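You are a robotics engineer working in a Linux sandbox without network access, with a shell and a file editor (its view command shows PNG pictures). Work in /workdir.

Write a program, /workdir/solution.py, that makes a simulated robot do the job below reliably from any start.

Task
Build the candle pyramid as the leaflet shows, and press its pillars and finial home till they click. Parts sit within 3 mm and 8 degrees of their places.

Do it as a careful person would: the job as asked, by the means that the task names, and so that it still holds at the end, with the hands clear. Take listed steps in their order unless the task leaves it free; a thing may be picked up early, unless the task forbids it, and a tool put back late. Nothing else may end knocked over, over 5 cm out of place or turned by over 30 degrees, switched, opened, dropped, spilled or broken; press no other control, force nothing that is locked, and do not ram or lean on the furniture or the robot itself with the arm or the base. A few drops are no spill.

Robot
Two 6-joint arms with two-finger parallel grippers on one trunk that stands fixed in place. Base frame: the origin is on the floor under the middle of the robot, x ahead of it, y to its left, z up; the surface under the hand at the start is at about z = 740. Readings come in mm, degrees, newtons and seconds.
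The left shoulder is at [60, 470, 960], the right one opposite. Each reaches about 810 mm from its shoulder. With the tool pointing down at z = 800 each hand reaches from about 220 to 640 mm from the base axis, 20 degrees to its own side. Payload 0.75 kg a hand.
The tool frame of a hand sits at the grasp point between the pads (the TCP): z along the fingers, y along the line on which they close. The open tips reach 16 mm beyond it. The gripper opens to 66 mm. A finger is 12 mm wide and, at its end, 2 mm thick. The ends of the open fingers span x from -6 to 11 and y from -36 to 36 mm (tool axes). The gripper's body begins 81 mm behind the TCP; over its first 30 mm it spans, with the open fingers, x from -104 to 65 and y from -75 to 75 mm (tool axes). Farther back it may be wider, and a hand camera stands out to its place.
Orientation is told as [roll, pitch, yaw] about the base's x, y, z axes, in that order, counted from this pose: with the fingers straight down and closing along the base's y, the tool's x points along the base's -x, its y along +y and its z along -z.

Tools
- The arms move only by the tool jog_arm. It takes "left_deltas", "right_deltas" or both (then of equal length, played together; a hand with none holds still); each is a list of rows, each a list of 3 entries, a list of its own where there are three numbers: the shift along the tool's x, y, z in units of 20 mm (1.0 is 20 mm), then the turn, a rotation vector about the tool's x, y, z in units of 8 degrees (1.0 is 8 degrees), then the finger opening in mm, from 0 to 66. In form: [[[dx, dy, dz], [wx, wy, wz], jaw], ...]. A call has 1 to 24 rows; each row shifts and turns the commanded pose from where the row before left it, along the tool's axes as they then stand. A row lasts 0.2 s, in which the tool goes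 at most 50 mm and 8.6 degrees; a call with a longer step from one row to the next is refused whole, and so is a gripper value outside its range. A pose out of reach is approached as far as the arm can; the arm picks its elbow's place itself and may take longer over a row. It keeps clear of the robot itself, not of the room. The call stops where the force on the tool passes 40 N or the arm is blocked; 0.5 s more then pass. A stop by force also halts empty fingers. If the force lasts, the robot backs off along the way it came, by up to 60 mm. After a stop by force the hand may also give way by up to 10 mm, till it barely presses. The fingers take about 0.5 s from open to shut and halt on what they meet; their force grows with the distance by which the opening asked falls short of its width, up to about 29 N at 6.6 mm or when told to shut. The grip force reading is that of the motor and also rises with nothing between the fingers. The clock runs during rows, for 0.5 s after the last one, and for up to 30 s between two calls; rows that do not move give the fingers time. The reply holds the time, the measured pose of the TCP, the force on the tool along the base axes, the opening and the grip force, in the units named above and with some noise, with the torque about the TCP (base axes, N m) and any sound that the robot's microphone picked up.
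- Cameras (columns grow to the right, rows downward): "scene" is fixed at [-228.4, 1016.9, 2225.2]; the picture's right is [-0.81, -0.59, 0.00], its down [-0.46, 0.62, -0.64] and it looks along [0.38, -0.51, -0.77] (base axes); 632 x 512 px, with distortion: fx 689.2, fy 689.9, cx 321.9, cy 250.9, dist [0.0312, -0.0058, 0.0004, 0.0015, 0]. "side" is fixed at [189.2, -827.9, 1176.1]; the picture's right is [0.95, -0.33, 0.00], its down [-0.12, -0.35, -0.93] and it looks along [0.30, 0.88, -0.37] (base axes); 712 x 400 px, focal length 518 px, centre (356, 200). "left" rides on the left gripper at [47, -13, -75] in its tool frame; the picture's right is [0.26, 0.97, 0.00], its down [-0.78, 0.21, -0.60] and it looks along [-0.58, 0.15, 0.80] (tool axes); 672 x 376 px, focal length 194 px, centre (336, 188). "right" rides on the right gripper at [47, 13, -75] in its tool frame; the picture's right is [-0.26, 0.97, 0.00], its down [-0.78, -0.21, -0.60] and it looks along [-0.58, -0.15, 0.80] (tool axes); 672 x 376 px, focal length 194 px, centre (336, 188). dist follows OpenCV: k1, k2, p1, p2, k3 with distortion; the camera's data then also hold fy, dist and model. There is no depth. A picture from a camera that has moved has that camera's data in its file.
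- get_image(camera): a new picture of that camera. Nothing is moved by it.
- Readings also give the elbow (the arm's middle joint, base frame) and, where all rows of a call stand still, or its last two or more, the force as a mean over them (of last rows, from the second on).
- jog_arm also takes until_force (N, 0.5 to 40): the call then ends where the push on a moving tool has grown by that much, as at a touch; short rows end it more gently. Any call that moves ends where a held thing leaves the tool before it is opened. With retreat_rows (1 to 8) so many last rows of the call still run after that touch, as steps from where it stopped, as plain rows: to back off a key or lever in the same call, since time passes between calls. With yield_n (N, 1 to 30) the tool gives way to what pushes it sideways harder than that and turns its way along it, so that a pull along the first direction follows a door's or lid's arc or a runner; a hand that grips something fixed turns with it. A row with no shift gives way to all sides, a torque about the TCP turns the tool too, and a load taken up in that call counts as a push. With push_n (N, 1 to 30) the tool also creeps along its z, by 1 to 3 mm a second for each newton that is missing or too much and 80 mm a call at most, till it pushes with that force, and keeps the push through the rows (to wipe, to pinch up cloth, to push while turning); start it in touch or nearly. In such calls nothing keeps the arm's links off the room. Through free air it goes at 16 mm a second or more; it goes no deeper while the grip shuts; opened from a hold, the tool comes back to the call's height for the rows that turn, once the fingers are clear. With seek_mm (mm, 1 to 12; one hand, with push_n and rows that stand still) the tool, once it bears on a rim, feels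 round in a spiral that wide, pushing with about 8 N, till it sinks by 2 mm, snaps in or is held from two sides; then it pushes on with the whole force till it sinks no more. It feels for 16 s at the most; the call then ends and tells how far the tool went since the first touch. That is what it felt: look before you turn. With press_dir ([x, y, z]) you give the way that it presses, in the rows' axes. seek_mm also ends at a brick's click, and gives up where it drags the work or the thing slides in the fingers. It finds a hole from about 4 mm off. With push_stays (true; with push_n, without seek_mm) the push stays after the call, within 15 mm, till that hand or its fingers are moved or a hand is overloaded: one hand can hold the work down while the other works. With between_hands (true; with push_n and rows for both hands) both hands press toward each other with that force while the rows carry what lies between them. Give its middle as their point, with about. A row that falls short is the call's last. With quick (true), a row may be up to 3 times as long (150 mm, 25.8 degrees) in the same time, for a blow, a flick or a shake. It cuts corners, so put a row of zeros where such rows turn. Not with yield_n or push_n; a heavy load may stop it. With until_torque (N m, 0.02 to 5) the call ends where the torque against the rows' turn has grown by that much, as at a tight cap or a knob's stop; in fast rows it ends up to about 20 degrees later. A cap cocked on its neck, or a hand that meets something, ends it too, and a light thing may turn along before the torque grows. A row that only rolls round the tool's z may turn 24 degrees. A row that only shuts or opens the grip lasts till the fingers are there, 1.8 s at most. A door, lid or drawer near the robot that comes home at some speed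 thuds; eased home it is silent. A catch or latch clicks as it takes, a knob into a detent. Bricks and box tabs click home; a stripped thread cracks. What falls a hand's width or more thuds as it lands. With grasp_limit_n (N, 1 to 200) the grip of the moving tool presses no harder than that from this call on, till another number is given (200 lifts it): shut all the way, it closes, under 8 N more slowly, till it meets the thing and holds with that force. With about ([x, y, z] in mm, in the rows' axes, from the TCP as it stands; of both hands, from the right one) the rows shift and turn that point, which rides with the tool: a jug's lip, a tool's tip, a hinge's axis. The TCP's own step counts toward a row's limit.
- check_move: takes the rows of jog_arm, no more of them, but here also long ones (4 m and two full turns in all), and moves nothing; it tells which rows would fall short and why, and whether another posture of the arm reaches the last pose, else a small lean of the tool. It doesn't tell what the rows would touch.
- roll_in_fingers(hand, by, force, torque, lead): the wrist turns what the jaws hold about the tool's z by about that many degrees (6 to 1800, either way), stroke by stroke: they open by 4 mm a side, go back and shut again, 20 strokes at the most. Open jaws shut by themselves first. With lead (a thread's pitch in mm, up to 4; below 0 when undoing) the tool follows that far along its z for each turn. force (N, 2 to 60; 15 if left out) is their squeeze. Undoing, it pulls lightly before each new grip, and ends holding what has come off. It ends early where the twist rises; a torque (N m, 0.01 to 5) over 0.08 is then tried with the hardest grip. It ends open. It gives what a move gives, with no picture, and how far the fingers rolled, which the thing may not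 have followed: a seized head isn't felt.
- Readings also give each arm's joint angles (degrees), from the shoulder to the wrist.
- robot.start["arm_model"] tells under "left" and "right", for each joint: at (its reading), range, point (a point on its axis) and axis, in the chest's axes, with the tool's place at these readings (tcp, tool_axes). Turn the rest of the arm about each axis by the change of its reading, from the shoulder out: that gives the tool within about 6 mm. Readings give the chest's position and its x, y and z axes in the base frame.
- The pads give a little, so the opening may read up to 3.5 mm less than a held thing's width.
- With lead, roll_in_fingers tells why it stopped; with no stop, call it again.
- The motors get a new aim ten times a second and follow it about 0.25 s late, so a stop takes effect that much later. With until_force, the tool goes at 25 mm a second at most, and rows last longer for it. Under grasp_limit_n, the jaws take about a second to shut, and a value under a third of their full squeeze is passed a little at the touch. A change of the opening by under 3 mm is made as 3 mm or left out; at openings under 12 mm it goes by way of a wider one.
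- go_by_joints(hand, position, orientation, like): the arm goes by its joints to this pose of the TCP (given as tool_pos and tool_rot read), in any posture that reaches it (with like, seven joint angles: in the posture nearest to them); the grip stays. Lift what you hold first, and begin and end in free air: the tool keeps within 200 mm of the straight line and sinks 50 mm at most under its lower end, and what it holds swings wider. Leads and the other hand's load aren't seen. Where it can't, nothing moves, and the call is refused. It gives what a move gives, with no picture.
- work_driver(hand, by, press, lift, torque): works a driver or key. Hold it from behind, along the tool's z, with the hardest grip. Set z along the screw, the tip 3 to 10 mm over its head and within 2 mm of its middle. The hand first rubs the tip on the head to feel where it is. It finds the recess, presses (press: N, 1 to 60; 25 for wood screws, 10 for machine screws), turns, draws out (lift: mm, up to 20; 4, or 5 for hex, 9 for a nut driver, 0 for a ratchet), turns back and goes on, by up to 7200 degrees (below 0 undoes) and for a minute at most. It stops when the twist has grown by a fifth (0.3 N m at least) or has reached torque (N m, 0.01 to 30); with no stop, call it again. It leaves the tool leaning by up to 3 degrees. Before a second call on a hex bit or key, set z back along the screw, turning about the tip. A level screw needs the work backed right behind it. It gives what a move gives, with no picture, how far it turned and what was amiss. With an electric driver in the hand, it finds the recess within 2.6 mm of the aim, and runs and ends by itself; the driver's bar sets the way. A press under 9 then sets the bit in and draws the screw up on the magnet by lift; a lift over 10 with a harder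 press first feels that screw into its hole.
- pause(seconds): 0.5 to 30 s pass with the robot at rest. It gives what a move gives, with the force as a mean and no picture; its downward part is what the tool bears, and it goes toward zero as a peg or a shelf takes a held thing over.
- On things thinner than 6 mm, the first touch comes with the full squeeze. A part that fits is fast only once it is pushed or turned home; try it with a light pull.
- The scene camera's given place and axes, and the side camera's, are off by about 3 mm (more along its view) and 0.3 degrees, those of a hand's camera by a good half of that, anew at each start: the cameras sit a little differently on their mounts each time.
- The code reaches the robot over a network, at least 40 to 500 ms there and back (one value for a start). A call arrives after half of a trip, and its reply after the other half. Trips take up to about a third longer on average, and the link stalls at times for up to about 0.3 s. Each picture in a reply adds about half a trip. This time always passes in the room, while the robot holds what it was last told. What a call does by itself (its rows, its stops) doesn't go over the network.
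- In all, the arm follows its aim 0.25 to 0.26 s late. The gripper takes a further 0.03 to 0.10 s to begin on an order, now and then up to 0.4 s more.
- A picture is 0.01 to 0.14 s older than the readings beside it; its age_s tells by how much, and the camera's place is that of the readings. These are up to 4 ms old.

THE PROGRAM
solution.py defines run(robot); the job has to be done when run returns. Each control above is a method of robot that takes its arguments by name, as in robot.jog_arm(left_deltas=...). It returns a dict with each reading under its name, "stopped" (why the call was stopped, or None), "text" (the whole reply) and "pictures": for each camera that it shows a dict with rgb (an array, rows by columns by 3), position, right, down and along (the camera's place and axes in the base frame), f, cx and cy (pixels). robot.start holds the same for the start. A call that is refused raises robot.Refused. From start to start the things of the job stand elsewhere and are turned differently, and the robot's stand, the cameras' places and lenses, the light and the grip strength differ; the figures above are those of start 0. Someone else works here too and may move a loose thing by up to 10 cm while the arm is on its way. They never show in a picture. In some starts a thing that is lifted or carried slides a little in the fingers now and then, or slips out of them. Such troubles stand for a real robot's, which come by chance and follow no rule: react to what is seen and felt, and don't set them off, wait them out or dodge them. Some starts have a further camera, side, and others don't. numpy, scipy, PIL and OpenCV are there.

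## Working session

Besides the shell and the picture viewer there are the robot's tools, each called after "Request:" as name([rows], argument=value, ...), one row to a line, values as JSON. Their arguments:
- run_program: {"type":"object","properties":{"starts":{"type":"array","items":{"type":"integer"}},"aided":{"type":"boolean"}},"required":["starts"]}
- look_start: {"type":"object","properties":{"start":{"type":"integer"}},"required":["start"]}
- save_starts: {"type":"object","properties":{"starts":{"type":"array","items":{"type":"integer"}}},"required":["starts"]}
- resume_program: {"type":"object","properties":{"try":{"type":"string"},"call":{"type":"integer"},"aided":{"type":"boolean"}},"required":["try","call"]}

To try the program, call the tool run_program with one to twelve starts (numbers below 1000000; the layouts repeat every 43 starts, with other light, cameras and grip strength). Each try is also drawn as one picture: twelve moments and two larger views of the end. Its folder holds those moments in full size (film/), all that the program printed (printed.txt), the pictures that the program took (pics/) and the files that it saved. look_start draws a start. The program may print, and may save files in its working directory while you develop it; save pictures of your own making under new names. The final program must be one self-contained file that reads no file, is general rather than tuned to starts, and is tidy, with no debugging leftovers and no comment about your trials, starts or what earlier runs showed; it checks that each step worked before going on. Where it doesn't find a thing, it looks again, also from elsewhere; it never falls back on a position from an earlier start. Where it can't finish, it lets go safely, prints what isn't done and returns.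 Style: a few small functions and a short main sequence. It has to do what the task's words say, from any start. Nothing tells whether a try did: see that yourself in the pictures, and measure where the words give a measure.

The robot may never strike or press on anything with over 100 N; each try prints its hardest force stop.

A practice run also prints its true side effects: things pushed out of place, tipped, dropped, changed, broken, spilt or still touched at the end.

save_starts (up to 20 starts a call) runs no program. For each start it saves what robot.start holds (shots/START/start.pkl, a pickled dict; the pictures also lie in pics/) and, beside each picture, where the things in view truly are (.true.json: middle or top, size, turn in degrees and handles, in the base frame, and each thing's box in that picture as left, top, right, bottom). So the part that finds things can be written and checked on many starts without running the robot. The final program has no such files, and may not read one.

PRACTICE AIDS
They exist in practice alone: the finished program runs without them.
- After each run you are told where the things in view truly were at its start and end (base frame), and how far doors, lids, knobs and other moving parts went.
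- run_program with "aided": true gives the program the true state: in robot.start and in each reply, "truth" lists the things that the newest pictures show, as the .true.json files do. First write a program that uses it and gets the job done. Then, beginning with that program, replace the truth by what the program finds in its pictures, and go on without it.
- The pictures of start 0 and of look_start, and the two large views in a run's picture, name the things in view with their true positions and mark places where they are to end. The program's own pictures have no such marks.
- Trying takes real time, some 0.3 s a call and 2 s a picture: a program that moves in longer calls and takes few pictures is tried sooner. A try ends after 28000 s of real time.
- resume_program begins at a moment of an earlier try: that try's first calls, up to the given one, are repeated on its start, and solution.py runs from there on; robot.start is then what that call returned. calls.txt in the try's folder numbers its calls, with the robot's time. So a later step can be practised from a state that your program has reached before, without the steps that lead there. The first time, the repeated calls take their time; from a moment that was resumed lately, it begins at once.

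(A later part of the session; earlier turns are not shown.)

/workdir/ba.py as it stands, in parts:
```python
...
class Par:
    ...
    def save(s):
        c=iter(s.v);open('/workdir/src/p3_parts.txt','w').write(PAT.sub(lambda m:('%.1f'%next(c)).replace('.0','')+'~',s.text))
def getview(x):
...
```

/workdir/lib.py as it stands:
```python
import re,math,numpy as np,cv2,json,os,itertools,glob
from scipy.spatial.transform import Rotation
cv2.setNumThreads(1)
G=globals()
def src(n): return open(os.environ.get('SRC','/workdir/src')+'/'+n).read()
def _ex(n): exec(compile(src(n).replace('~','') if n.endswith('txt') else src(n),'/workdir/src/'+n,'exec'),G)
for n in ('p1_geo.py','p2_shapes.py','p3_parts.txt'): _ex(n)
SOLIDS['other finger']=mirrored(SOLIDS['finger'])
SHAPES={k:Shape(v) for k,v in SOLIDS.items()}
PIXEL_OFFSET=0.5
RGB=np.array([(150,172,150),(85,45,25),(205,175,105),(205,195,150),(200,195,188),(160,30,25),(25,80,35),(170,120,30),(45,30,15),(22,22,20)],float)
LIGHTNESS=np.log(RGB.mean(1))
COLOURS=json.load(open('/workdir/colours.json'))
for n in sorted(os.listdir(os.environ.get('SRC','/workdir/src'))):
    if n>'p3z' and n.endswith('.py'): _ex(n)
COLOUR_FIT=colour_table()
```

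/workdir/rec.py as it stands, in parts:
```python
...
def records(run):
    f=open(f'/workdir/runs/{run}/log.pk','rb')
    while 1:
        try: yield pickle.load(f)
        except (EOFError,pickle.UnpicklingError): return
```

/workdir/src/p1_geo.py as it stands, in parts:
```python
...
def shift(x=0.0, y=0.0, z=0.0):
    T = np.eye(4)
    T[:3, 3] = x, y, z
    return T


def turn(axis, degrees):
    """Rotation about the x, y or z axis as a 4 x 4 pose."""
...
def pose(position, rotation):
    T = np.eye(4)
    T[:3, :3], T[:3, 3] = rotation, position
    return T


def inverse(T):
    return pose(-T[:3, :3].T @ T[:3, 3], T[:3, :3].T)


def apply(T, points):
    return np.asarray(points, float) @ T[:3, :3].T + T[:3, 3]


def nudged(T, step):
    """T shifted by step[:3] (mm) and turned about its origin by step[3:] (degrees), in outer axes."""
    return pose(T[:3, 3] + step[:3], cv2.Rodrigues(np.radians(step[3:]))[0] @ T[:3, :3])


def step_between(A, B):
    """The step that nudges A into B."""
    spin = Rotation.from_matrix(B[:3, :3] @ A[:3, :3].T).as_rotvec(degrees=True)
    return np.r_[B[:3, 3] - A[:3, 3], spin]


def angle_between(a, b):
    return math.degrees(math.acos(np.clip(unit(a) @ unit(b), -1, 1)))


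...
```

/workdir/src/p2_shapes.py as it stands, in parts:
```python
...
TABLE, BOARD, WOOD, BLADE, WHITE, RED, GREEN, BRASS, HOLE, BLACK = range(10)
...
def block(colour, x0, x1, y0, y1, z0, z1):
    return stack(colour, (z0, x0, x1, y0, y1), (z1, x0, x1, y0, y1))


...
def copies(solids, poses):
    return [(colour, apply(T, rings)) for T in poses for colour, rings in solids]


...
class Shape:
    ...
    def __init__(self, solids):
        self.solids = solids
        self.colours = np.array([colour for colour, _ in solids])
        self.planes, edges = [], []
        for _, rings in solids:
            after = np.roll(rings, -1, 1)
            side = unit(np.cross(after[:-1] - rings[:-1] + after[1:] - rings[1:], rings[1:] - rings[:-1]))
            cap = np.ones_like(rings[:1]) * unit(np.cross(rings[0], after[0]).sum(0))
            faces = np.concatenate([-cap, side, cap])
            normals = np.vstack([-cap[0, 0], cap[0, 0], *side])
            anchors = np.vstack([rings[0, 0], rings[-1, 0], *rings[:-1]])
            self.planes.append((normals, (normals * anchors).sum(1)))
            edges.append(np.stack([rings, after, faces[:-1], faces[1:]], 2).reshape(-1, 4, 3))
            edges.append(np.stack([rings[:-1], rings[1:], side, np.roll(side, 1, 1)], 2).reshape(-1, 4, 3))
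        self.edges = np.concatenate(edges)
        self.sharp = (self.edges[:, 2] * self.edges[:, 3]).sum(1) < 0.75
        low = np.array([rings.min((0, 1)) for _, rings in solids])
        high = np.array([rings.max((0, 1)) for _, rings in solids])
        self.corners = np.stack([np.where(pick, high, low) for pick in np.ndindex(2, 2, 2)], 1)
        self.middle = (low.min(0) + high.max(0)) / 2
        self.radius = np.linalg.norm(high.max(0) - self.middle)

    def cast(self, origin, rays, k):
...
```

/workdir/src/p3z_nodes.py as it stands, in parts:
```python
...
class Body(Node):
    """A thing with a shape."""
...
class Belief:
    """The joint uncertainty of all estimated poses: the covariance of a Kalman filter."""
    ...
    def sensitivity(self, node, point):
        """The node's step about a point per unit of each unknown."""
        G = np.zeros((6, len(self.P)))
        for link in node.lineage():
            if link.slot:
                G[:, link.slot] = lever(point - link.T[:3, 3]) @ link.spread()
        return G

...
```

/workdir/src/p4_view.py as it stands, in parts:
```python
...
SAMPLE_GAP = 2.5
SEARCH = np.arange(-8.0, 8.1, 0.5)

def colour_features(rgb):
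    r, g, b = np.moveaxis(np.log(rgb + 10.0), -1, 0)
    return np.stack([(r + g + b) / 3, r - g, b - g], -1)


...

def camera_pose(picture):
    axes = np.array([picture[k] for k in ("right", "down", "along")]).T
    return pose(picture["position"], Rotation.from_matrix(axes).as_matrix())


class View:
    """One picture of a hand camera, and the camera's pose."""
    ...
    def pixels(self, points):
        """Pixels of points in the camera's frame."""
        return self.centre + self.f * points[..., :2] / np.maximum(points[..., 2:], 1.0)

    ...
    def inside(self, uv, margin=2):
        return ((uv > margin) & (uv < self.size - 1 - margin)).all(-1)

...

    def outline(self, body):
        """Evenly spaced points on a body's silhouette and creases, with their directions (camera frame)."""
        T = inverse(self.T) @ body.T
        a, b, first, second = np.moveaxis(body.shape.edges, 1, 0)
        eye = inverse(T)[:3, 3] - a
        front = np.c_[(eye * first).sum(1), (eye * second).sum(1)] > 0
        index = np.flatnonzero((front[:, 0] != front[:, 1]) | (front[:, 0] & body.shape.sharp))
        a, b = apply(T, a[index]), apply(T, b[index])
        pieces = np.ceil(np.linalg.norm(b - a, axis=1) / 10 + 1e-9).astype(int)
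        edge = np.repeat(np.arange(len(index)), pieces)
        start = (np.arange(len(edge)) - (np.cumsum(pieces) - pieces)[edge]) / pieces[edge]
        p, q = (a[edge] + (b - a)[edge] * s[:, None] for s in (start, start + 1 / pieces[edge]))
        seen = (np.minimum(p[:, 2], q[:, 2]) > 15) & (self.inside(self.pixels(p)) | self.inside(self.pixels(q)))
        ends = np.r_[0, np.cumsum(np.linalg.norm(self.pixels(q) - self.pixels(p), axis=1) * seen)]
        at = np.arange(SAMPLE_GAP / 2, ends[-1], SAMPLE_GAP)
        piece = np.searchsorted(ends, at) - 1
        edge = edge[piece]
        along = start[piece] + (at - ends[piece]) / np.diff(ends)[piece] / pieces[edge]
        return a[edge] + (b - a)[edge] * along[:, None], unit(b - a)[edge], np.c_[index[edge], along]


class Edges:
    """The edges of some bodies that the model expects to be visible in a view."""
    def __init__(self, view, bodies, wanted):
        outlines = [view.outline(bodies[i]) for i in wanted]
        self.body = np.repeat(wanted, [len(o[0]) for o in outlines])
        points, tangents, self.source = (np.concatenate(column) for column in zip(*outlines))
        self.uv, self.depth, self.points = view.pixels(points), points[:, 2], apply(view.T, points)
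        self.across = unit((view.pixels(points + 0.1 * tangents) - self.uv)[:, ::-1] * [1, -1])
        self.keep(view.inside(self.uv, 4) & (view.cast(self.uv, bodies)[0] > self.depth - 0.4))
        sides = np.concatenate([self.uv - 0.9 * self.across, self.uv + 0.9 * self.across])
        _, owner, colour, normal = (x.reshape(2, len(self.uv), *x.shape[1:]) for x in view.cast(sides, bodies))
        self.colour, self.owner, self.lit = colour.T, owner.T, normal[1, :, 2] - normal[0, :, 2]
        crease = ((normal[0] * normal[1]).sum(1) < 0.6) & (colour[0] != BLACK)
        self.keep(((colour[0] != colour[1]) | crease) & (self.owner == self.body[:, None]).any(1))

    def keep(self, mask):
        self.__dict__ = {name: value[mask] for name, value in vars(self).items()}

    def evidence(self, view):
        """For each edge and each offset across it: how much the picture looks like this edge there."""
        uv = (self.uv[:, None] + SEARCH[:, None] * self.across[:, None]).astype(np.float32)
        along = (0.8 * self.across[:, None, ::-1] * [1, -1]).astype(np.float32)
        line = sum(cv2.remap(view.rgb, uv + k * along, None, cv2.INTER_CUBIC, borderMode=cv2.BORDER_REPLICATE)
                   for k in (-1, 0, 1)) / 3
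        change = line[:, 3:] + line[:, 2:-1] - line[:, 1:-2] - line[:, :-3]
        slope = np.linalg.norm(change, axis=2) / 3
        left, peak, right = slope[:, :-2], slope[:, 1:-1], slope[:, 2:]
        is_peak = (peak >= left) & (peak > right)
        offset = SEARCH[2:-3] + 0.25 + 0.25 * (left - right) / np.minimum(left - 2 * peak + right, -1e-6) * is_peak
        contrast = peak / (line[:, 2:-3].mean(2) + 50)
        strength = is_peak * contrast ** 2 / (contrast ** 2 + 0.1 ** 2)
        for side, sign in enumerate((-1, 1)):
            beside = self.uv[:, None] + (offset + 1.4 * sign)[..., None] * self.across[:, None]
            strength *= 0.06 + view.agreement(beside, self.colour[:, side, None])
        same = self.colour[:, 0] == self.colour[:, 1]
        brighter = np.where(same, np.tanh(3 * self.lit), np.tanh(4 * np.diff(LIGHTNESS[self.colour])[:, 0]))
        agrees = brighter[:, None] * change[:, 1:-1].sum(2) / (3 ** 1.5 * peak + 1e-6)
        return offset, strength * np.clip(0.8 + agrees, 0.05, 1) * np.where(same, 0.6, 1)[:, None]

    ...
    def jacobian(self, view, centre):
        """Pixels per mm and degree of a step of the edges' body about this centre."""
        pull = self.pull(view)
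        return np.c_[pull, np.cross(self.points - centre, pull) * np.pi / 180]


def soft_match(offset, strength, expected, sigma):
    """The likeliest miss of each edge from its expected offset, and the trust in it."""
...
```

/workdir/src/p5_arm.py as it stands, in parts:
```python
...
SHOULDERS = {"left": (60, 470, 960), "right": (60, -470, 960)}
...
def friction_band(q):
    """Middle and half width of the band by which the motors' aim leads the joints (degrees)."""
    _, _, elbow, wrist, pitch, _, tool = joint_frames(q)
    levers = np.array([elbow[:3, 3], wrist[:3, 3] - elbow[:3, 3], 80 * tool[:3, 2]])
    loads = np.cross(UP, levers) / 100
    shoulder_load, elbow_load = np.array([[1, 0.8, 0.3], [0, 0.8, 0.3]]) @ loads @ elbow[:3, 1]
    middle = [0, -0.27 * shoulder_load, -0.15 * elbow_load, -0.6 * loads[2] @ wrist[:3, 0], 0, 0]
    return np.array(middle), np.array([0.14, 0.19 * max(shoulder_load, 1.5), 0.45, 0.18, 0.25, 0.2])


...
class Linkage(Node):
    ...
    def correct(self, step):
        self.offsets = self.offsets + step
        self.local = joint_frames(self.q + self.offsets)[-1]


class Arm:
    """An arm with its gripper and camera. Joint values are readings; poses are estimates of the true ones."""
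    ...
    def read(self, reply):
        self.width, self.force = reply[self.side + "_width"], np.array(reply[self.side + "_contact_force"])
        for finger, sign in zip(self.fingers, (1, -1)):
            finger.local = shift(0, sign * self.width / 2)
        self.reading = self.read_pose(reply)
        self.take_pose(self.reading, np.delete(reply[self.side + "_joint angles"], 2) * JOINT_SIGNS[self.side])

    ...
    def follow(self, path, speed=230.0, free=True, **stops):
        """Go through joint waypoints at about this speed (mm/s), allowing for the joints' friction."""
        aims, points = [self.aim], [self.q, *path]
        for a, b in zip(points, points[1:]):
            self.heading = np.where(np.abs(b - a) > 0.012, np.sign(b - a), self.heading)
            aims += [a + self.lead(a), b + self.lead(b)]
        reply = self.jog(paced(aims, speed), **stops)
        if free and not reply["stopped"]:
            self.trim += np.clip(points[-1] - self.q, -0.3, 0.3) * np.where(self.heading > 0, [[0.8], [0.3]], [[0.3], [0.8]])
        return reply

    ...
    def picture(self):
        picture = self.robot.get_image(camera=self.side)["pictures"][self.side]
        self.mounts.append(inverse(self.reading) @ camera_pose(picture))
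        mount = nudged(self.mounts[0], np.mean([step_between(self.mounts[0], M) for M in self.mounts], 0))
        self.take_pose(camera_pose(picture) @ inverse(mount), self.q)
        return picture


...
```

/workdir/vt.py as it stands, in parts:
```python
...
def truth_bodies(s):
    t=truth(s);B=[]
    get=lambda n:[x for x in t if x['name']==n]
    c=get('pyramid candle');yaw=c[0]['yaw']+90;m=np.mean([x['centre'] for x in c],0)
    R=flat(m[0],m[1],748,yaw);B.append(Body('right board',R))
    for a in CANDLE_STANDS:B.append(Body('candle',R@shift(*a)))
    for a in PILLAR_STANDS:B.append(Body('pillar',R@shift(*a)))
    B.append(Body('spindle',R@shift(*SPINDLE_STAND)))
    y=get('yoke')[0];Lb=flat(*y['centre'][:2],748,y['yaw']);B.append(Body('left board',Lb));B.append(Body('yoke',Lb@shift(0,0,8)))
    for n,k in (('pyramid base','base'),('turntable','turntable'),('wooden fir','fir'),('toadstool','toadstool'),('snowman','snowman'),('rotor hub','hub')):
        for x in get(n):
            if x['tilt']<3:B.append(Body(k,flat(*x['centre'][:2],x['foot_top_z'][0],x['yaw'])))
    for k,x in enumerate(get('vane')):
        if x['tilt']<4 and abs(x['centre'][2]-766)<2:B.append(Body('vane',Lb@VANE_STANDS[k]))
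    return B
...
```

View /workdir/v/a.png

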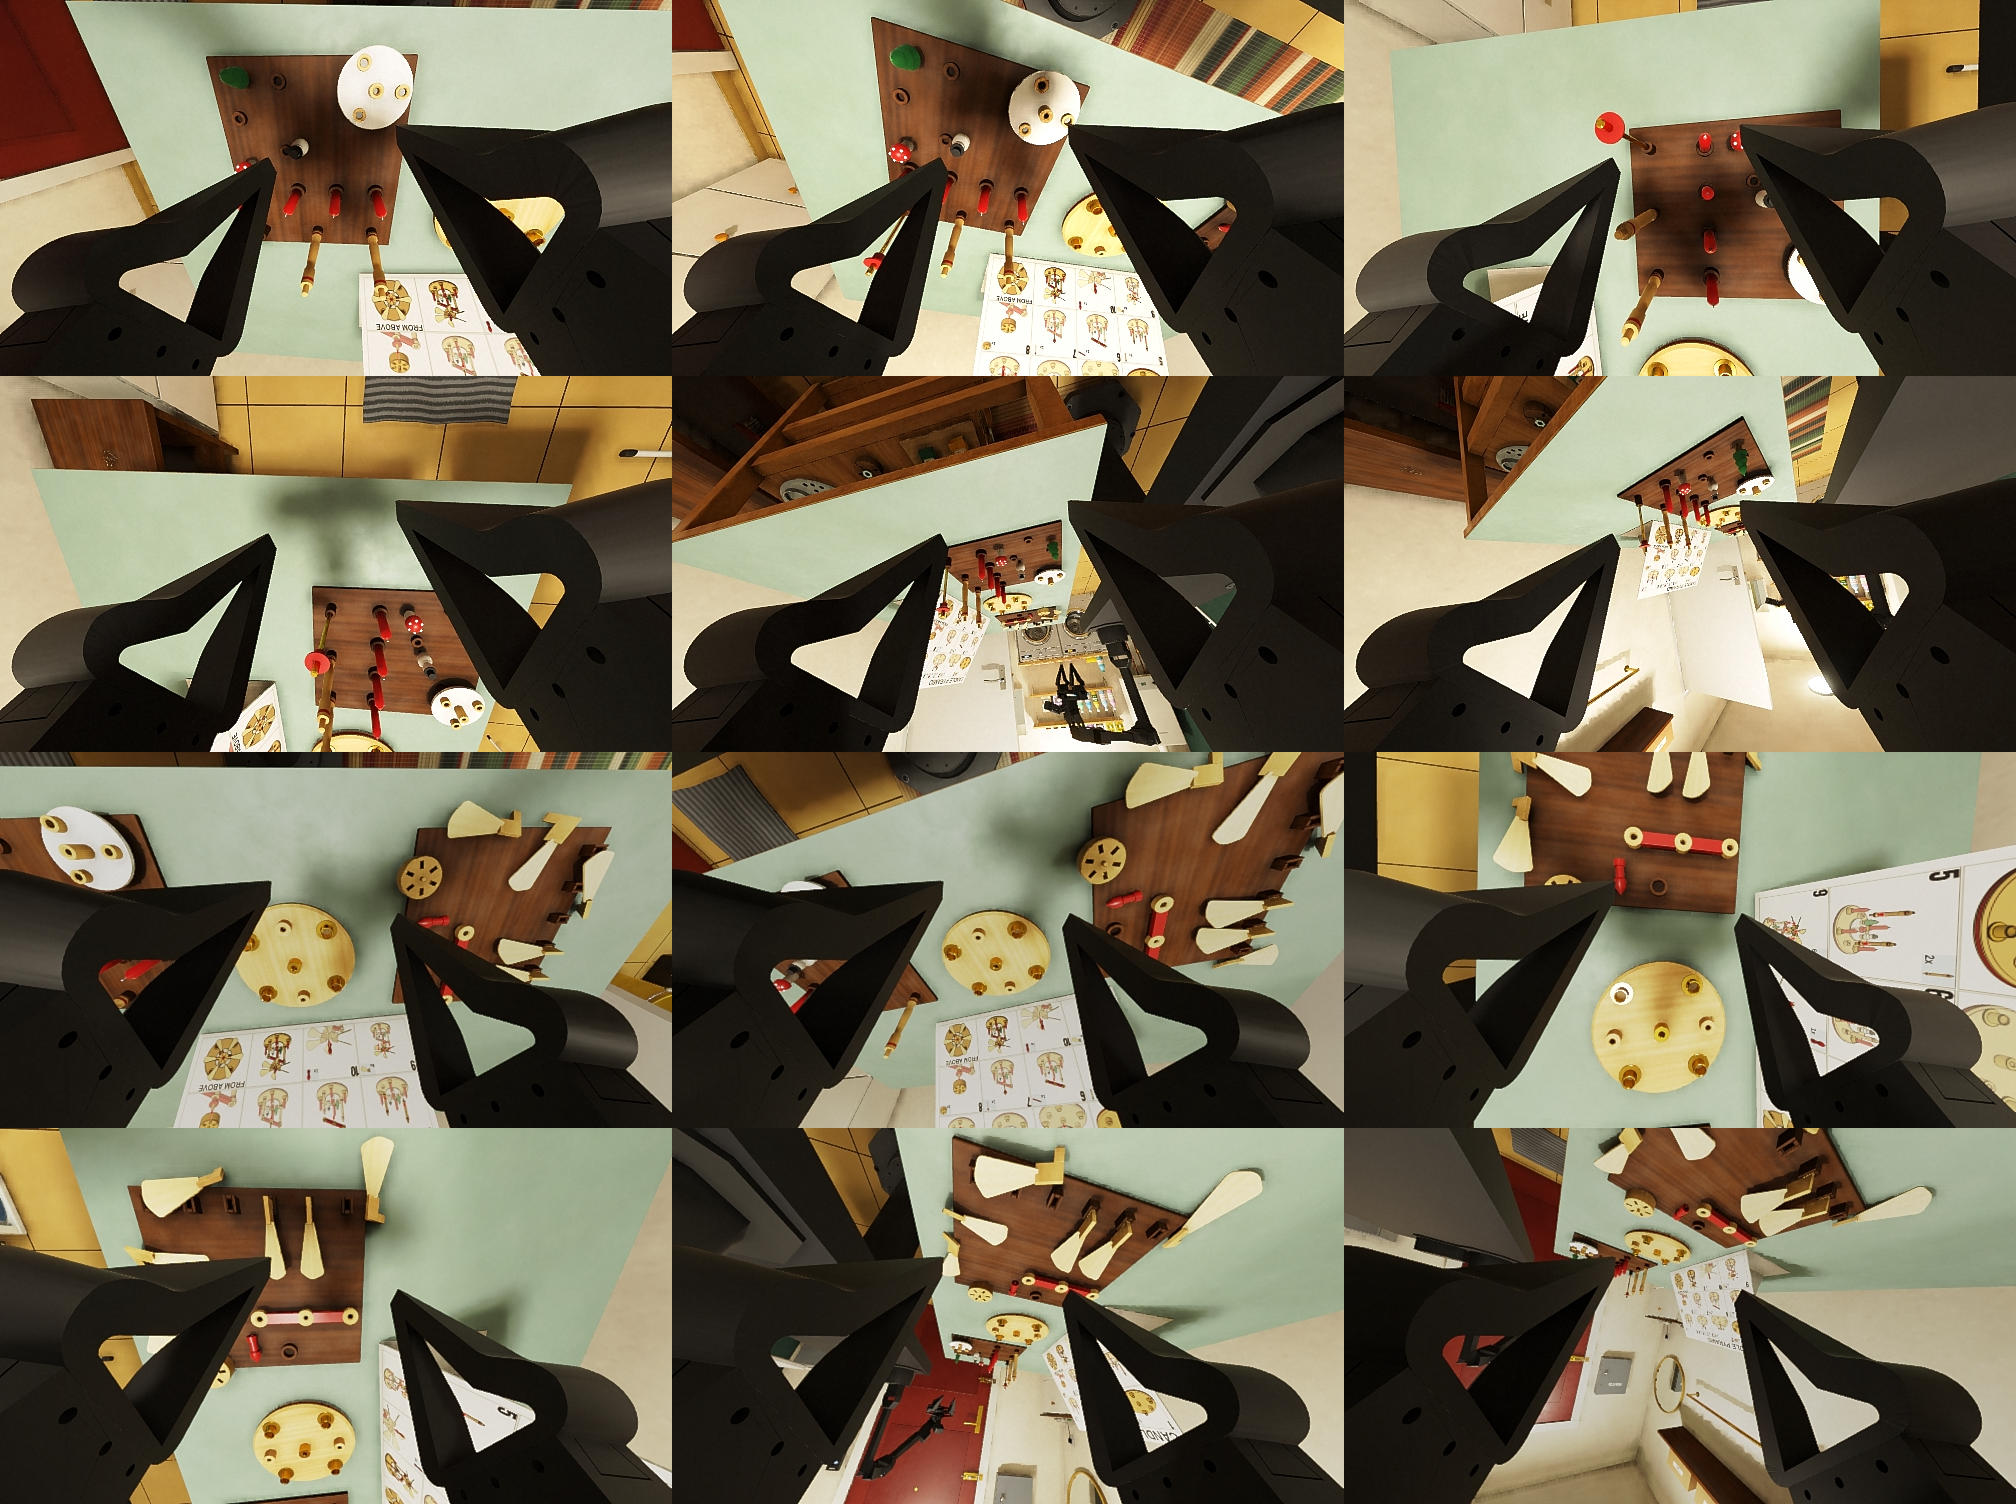

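```bash
cd /workdir; export OMP_NUM_THREADS=1 OPENBLAS_NUM_THREADS=1
python3 - <<'E'
s=open('/workdir/src/p5_arm.py').read()
s=s.replace("0.45, 0.18, 0.25, 0.2])","0.42, 0.1, 0.22, 0.07])").replace("[[0.8], [0.3]], [[0.3], [0.8]]","[[0.35], [0.2]], [[0.2], [0.35]]")
open('/workdir/src/p5_arm.py','w').write(s)
s=open('/workdir/src/p4_view.py').read()
s=s.replace('''    def evidence(self, view):
        """For each edge and each offset across it: how much the picture looks like this edge there."""
        uv = (self.uv[:, None] + SEARCH[:, None] * self.across[:, None]).astype(np.float32)
        along = (0.8 * self.across[:, None, ::-1] * [1, -1]).astype(np.float32)
''','''    def evidence(self, view, scale=1.0):
        """For each edge and each offset across it: how much the picture looks like this edge there."""
        scale = np.reshape(scale, (-1, 1))
        across = (scale * self.across)[:, None]
        uv = (self.uv[:, None] + SEARCH[:, None] * across).astype(np.float32)
        along = (0.8 * across[..., ::-1] * [1, -1]).astype(np.float32)
''').replace("(offset + 1.4 * sign)[..., None] * self.across[:, None]","(offset + 1.4 * sign)[..., None] * across").replace("return offset, strength * np.clip","return offset * scale, strength * np.clip")
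s=s.replace('''        self.keep(((colour[0] != colour[1]) | crease) & (self.owner == self.body[:, None]).any(1))
''','''        self.keep(((colour[0] != colour[1]) | crease) & (self.owner == self.body[:, None]).any(1))
        finger = np.array([body.kind.endswith("finger") for body in bodies] + [False])
        self.keep(finger[self.body] | ~finger[self.owner].any(1))
''')
s=s.replace('''    def outline(self, body):''','''    def paint(self, bodies):
        """A quick picture of the colours that the model expects."""
        canvas = np.full(self.code.shape, TABLE, np.uint8)
        solids = [(colour, apply(body.T, rings.reshape(-1, 3))) for body in bodies for colour, rings in body.shape.solids]
        for colour, points in sorted(solids, key=lambda solid: solid[1][:, 2].max()):
            points = apply(inverse(self.T), points)
            if points[:, 2].max() > 5:
                hull = cv2.convexHull(np.clip(self.pixels(points) * 4, -1e5, 1e5).astype(np.int32))
                cv2.fillConvexPoly(canvas, hull, int(colour), shift=2)
        return canvas

    def outline(self, body):''')
s=s.replace('''def camera_pose(''','''def table_gain(pictures):
    """The colour gain that gives the lit table its usual colour."""
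    rgb = np.vstack([picture["rgb"][::4, ::4].reshape(-1, 3) for picture in pictures]).astype(float)
    level, red, blue = colour_features(rgb).T
    table = rgb[(level > 4.3) & (np.abs(red + 0.09) < 0.07) & (np.abs(blue + 0.13) < 0.1)]
    low, high = np.percentile(table.sum(1), (50, 85))
    return LIT_TABLE / np.median(table[(table.sum(1) >= low) & (table.sum(1) <= high)], 0)


def camera_pose(''').replace("SEARCH = np","LIT_TABLE = np.array([175, 185, 162])\nSEARCH = np")
open('/workdir/src/p4_view.py','w').write(s)
s=open('/workdir/src/p2_shapes.py').read()
s=s.replace('''        self.radius = np.linalg.norm(high.max(0) - self.middle)
''','''        self.vertices = np.vstack([rings.reshape(-1, 3) for _, rings in solids])
        self.radius = np.linalg.norm(self.vertices - self.middle, axis=1).max()
        self.low, self.high = low, high

    def gaps(self, points, limit=15.0):
        """About how far each point lies outside the shape, up to a limit; below zero inside."""
        gap = np.full(len(points), float(limit))
        near = np.flatnonzero(((points > self.low.min(0) - limit) & (points < self.high.max(0) + limit)).all(1))
        for low, high, (normals, offsets) in zip(self.low, self.high, self.planes if len(near) else []):
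            index = near[((points[near] > low - limit) & (points[near] < high + limit)).all(1)]
            if len(index):
                gap[index] = np.minimum(gap[index], (points[index] @ normals.T - offsets).max(1))
        return gap

    def skin(self, spacing):
        """Points on the surface about this far apart, and their colours."""
        points, colours = [], []
        for colour, rings in self.solids:
            rings = np.concatenate([rings[:1].mean(1, keepdims=True) + 0 * rings[:1], rings,
                                    rings[-1:].mean(1, keepdims=True) + 0 * rings[:1]])
            for a, b in zip(rings, rings[1:]):
                up = np.linspace(0, 1, 2 + int(2 * np.linalg.norm(b - a, axis=1).max() / spacing))[:, None, None]
                ring = a + up * (b - a)
                side = np.roll(ring, -1, 1) - ring
                along = np.linspace(0, 1, 2 + int(2 * np.linalg.norm(side, axis=2).max() / spacing))[:-1]
                points.append((ring + along[:, None, None, None] * side).reshape(-1, 3))
                colours.append(np.full(len(points[-1]), colour))
        points, colours = np.vstack(points), np.concatenate(colours)
        index = np.unique(np.round(points / spacing) @ [1, 1e3, 1e6], return_index=True)[1]
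        index = index[self.gaps(points[index], 1) > -0.2]
        return points[index], colours[index]
''')
open('/workdir/src/p2_shapes.py','w').write(s)
s=open('/workdir/src/p3_parts.txt').read()
s=s.replace('''    "finger":''','''    "leaflet": copies(block(WHITE, 0, 2, -210~, 210~, 0, 297~), [turn("y", 29~)]),
    "finger":''')
open('/workdir/src/p3_parts.txt','w').write(s)
E
cat > src/p6_fit.py <<'E'
# ---------------------------------------------------------------- fitting the model to pictures

def normal_equations(J, miss, trust, sigma, body, depth):
    """Information on a body's step from its edges, capped by what its shape's errors allow."""
    weight = trust / np.maximum(sigma, 0.9) ** 2
    H, g = (J.T * weight) @ J, (J.T * weight) @ miss
    error = 0.08 + 0.0006 * depth + 0.001 * body.shape.radius
    cap = np.linalg.inv(np.eye(6) + H * np.repeat([error, math.degrees(error / body.shape.radius)], 3) ** 2)
    return cap @ H, cap @ g


def usable_edges(view, bodies, wanted):
    """The wanted bodies' edges; of the fingers only the ends, whose shape is known well."""
    edges = Edges(view, bodies, [bodies.index(body) for body in wanted])
    for body in wanted:
        if body.kind.endswith("finger"):
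            edges.keep((edges.body != bodies.index(body)) | (apply(inverse(body.T), edges.points)[:, 2] > -22))
    return edges


def refine(belief, view, camera, bodies, wanted):
    """Correct all estimated poses till the wanted bodies' edges match the view."""
    total, H = np.zeros(len(belief.P)), 0 * belief.P
    for shrink in (1.0, 0.45, 0.2, 0.09, 0.04):
        view.T = camera.T
        edges = usable_edges(view, bodies, wanted)
        sigma, groups = np.zeros(len(edges.uv)), []
        for i in np.unique(edges.body):
            body, rows = bodies[i], edges.body == i
            G = belief.sensitivity(body, body.middle) - belief.sensitivity(camera, body.middle)
            J = edges.jacobian(view, body.middle)[rows]
            sigma[rows] = np.clip(1.3 * shrink * np.sqrt((J @ (G @ belief.P @ G.T) * J).sum(1).mean()), 0.8, 16)
            groups.append((body, rows, G, J, edges.depth[rows].mean()))
        if not groups:
            return
        offset, strength = edges.evidence(view, np.maximum(sigma / 3, 1))
        step = np.zeros(len(total))
        for narrow in (1.0, 0.8, 0.65, 0.5):
            H, g = 0 * belief.P, 0 * total
            for body, rows, G, J, depth in groups:
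                width = np.maximum(narrow * sigma[rows], 0.7)
                miss, trust = soft_match(offset[rows], strength[rows], J @ (G @ step), width)
                A, b = normal_equations(J, miss, trust, width, body, depth)
                H, g = H + G.T @ A @ G, g + G.T @ b
            step += np.linalg.solve(np.eye(len(g)) + belief.P @ H, belief.P @ g - total - step)
        belief.correct(step)
        total += step
        if sigma.max() < 1.2 and shrink < 1:
            break
    P = np.linalg.solve(np.eye(len(H)) + belief.P @ H, belief.P)
    belief.P, view.T = (P + P.T) / 2, camera.T


def matches(view, bodies, wanted):
    """For each wanted body: how many edge points should be visible, and the share that the view bears out."""
    edges = usable_edges(view, bodies, wanted)
    if not len(edges.uv):
        return {body: (0, 0.0) for body in wanted}
    trust = soft_match(*edges.evidence(view), np.zeros(len(edges.uv)), 0.8)[1]
    rows = {body: edges.body == bodies.index(body) for body in wanted}
    return {body: (own.sum(), trust[own].sum() / max(own.sum(), 1)) for body, own in rows.items()}


def fit_alone(body, views, others, sigmas=(3.0, 1.6, 0.9)):
    """Fit one body to several views whose poses are taken as true; returns the share of edges borne out."""
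    prior = np.diag(1 / np.array([3, 3, 1.5, 5, 5, 7]) ** 2)
    for sigma in sigmas:
        edges = [(Edges(view, [body] + others + view.hand, [0]), view) for view in views]
        parts = [(*e.evidence(view), e.jacobian(view, body.middle)) for e, view in edges if len(e.uv)]
        if not parts:
            return 0.0
        offset, strength, J = (np.concatenate(column) for column in zip(*parts))
        step = np.zeros(6)
        for width in np.geomspace(sigma, max(sigma / 2, 0.7), 5):
            miss, trust = soft_match(offset, strength, J @ step, width)
            step += np.linalg.solve((J.T * trust) @ J + prior, (J.T * trust) @ miss - prior @ step)
        body.local = nudged(body.local @ shift(*body.shape.middle), step) @ shift(*-body.shape.middle)
    return trust.sum() / (len(trust) + 10)


# ---------------------------------------------------------------- searching the table

SUPPORTS = {"left board": 8.0, "right board": 8.0, "base": DISC}
CELL, LEVEL = 4.0, 7.0
SEARCH_AREA = (200, 800, -660, 640)
RESTS = {
    "base": [UP], "left board": [UP], "right board": [UP], "leaflet": [UP],
    "turntable": [UP, (0.38, 0, 0.92)], "hub": [UP], "yoke": [UP],
    "fir": [UP, (1, 0, -0.14)], "toadstool": [UP, (1, 0, 0.21)], "snowman": [UP, (1, 0, -0.1)],
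    "finial": [UP, (1, 0, 0)], "candle": [UP, (1, 0, 0)], "pillar": [(1, 0, 0)], "spindle": [(1, 0, 0.09)],
    "vane": [(0.16, 0.99, 0), (0, 0.83, -0.55), (0.16, -0.99, 0.02), (0, -0.83, 0.55)],
}
YAWS = {"base": range(0, 180, 10), "turntable": range(0, 120, 10), "hub": range(0, 60, 10),
        "left board": range(-15, 16, 3), "right board": range(-15, 16, 3), "leaflet": range(-15, 16, 3)}


def floor_heights(bodies, xy):
    """The height of the table, a board or the base's disc at these places."""
    heights = np.full(len(xy), TABLE_Z)
    for body in bodies:
        if body.kind in SUPPORTS:
            probes = apply(inverse(body.T), np.c_[xy, np.full(len(xy), TABLE_Z + 4)])
            heights[body.shape.gaps(probes, 1) < 0] = TABLE_Z + SUPPORTS[body.kind]
    return heights


def resting_poses(kind):
    """The poses in which a thing may rest on the plane z = 0, with its middle over the origin."""
    shape, poses = SHAPES[kind], []
    for up in RESTS[kind]:
        T = pose(np.zeros(3), Rotation.align_vectors([UP], [up])[0].as_matrix())
        T = shift(*-apply(T, shape.middle)[:2], -apply(T, shape.vertices)[:, 2].min()) @ T
        upright = np.array_equal(up, UP)
        yaws = YAWS[kind] if upright and kind in YAWS else [0] if upright and kind != "yoke" else range(0, 360, 10)
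        poses += [turn("z", yaw) @ T for yaw in yaws]
    return poses


class Sweep:
    """For a grid of points over the table: how clearly the views show each colour there, unexplained."""

    def __init__(self, views, bodies, area=SEARCH_AREA, levels=9):
        self.xy = np.moveaxis(np.mgrid[area[0]:area[1]:CELL, area[2]:area[3]:CELL], 0, -1)
        self.size = self.xy.shape[:2]
        self.floor = floor_heights(bodies, self.xy.reshape(-1, 2))
        ground = np.c_[self.xy.reshape(-1, 2), self.floor].astype(np.float32)
        self.news, weights = np.zeros((levels, len(ground), BLACK + 1), np.float32), np.full((levels, len(ground)), 0.3)
        for view in views:
            fit = COLOUR_FIT[view.code.ravel()]
            expected = np.take_along_axis(fit, view.paint(bodies).reshape(-1, 1), 1)
            news, free = fit - expected, view.paint(view.hand).ravel() == TABLE
            news[:, TABLE] = fit[:, TABLE]
            for level in range(levels):
                points = apply(inverse(view.T), ground + UP * LEVEL * (level + 0.5))
                uv = view.pixels(points)
                seen = np.flatnonzero(view.inside(uv) & (points[:, 2] > 20))
                pixel = np.round(uv[seen]).astype(int) @ [1, view.size[0]]
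                weight = free[pixel] * np.minimum(300 ** 2 / (points[seen] ** 2).sum(1), 1.5)
                self.news[level, seen] += news[pixel] * weight[:, None].astype(np.float32)
                weights[level, seen] += weight
        self.news /= weights[..., None]

    def guesses(self, kind, count):
        """The best few resting poses of a thing, each with its score."""
        shape = SHAPES[kind]
        points, colours = shape.skin(shape.radius / 9)
        news = self.news[..., np.bincount(colours).argmax()].max(0).reshape(self.size)
        width = int(shape.radius / CELL) | 1
        news = cv2.blur(news, (width, width)) - cv2.blur(np.maximum(news, 0), (3 * width + 12,) * 2)
        cells = np.argsort(-news.ravel())[:1200]
        found = []
        for T in resting_poses(kind):
            at = apply(T, points)
            pick = np.flatnonzero(at[:, 2] < LEVEL * len(self.news))
            pick = pick[::len(pick) // 90 + 1]
            index = cells[:, None] + np.round(at[pick, :2] / CELL).astype(int) @ [self.size[1], 1]
            score = self.news[(at[pick, 2] / LEVEL).astype(int), index % len(self.floor), colours[pick]].mean(1)
            score += 0.5 * np.minimum(news.ravel()[cells] - 0.1, 0)
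            found += [(score[k], shift(*self.xy.reshape(-1, 2)[cells[k]], self.floor[cells[k]]) @ T)
                      for k in np.argsort(-score)[:count * 4]]
        best = []
        for score, T in sorted(found, key=lambda guess: -guess[0]):
            if len(best) < count and not any(alike(kind, T, other) for _, other in best):
                best.append((score, T))
        return best


def alike(kind, A, B):
    """Whether two poses of a thing are so close that a fit would bring them together."""
    shape = SHAPES[kind]
    apart = np.linalg.norm(apply(A, shape.middle) - apply(B, shape.middle))
    axes = (0, 2) if kind == "vane" else (2,)
    return apart < 8 + shape.radius / 4 and all(angle_between(A[:3, k], B[:3, k]) < 28 for k in axes)


E
cat > /tmp/t1.py <<'E'
import sys; sys.path.insert(0,'/workdir')
from vt import *
from rec import records
import time
np.set_printoptions(precision=2,suppress=True,linewidth=200)
def survey_data(run):
    out=[];last=None
    for r in records(run):
        if r['name']=='start': st=r['reply']
        if r['name']=='jog_arm': last=r['reply']
        if r['name']=='get_image':
            (h,p),=r['reply']['pictures'].items();out.append((h,last,p))
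    return st,out[:12]
class Fake:
    def get_image(s,camera): return dict(pictures={camera:s.pic})
if __name__=='__main__':
  for s in (1,4,5,7,11,18,21,22,35,37):
    st,S=survey_data(f'009_start{s}');R=Fake();R.start=st;B=Belief();arms={h:Arm(R,h,B) for h in SHOULDERS};V=[];t0=time.time()
    for h in arms: arms[h].gain=table_gain([p for k,_,p in S if k==h])
    for h,r,p in S:
        a=arms[h];a.read(r);v=View(p,a.gain);v.hand=[Body(f.kind,f.T) for f in a.fingers];V.append(v)
    sw=Sweep(V,[],levels=4);t1=time.time();tb={b.kind:b for b in truth_bodies(s)};o=[]
    for k in ('right board','left board','base','leaflet'):
        g=sw.guesses(k,2);o.append('%s %.2f/%.2f %s'%(k[0],g[0][0],g[1][0],step_between(tb[k].T if k in tb else np.eye(4),g[0][1])[[0,1,5]].round()))
    print(s,arms['left'].gain,arms['right'].gain,*o,'%.1f %.1f'%(t1-t0,time.time()-t1))
E
python3 /tmp/t1.py
```

```text
Traceback (most recent call last):
  File "/tmp/t1.py", line 24, in <module>
    g=sw.guesses(k,2);o.append('%s %.2f/%.2f %s'%(k[0],g[0][0],g[1][0],step_between(tb[k].T if k in tb else np.eye(4),g[0][1])[[0,1,5]].round()))
                                                               ~^^^
IndexError: list index out of range
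```

```bash
cd /workdir; export OMP_NUM_THREADS=1 OPENBLAS_NUM_THREADS=1; sed -i "s|%(k\[0\],g\[0\]\[0\],g\[1\]\[0\],|%(k[0],g[0][0],g[-1][0],|" /tmp/t1.py; python3 /tmp/t1.py
```

```text
1 [1.   0.97 0.97] [0.98 0.96 0.98] r 0.66/0.66 [ 5.  2. -1.] l 0.63/0.63 [  28. -613.   -3.] b 0.49/0.49 [-5.  3. 64.] l 0.56/0.35 [724. -36.  -6.] 0.4 0.1
4 [1.02 0.99 0.99] [0.95 0.94 0.95] r 0.58/0.57 [-4.  7.  3.] l 0.56/0.52 [ 31. -10.   0.] b 0.55/0.55 [-10. -12. 105.] l 0.63/0.63 [725. 105.  12.] 0.4 0.1
5 [0.99 1.02 1.03] [0.93 0.91 0.89] r 0.61/0.61 [-22.   1.   7.] l 0.56/0.54 [21. 10.  2.] b 0.42/0.42 [   9.   -1. -123.] l 0.59/0.46 [723. 152.   3.] 0.5 0.1
7 [1.05 1.05 1.05] [0.87 0.86 0.87] r 0.64/0.63 [10.  0. -1.] l 0.63/0.63 [  17. -588.    0.] b 0.61/0.61 [  2.   3. 122.] l 0.70/0.70 [725.  57.  12.] 0.4 0.1
11 [0.97 0.98 1.04] [1.   0.99 1.03] r 0.64/0.64 [-20.  -3.   1.] l 0.60/0.60 [ -17. -612.   -1.] b 0.57/0.57 [ -2.  -8. 163.] l 0.65/0.51 [724.  44.  -6.] 0.4 0.1
18 [1.02 1.05 1.12] [0.8  0.81 0.84] r 0.65/0.65 [-6.  7. -1.] l 0.57/0.57 [ 19. -10.   1.] b 0.47/0.47 [-11.   5.  81.] l 0.59/0.59 [725. -15.  12.] 0.4 0.1
21 [0.95 0.94 0.94] [0.98 0.98 1.04] r 0.56/0.55 [ 21. 619.   7.] l 0.53/0.48 [31. -4.  1.] b 0.39/0.39 [ -5. -15. 144.] l 0.73/0.73 [722.   9.  15.] 0.4 0.1
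22 [0.91 0.91 0.9 ] [1.02 1.03 1.03] r 0.55/0.55 [ -2. -23.  -2.] l 0.53/0.53 [   2. -633.   -9.] b 0.46/0.44 [-329.  -26.  134.] l 0.26/0.14 [156. 140.   6.] 0.4 0.1
35 [1.01 0.99 1.01] [0.86 0.86 0.87] r 0.68/0.61 [9. 8. 1.] l 0.64/0.64 [23.  3.  3.] b 0.60/0.60 [   4.   -4. -128.] l 0.68/0.68 [683. 100.   3.] 0.4 0.1
37 [0.97 0.94 0.94] [0.98 0.93 0.9 ] r 0.67/0.67 [-25.  -7.   0.] l 0.63/0.63 [  17. -601.    3.] b 0.51/0.51 [  -5.   -8. -114.] l 0.65/0.65 [723.  36.   0.] 0.4 0.1
```

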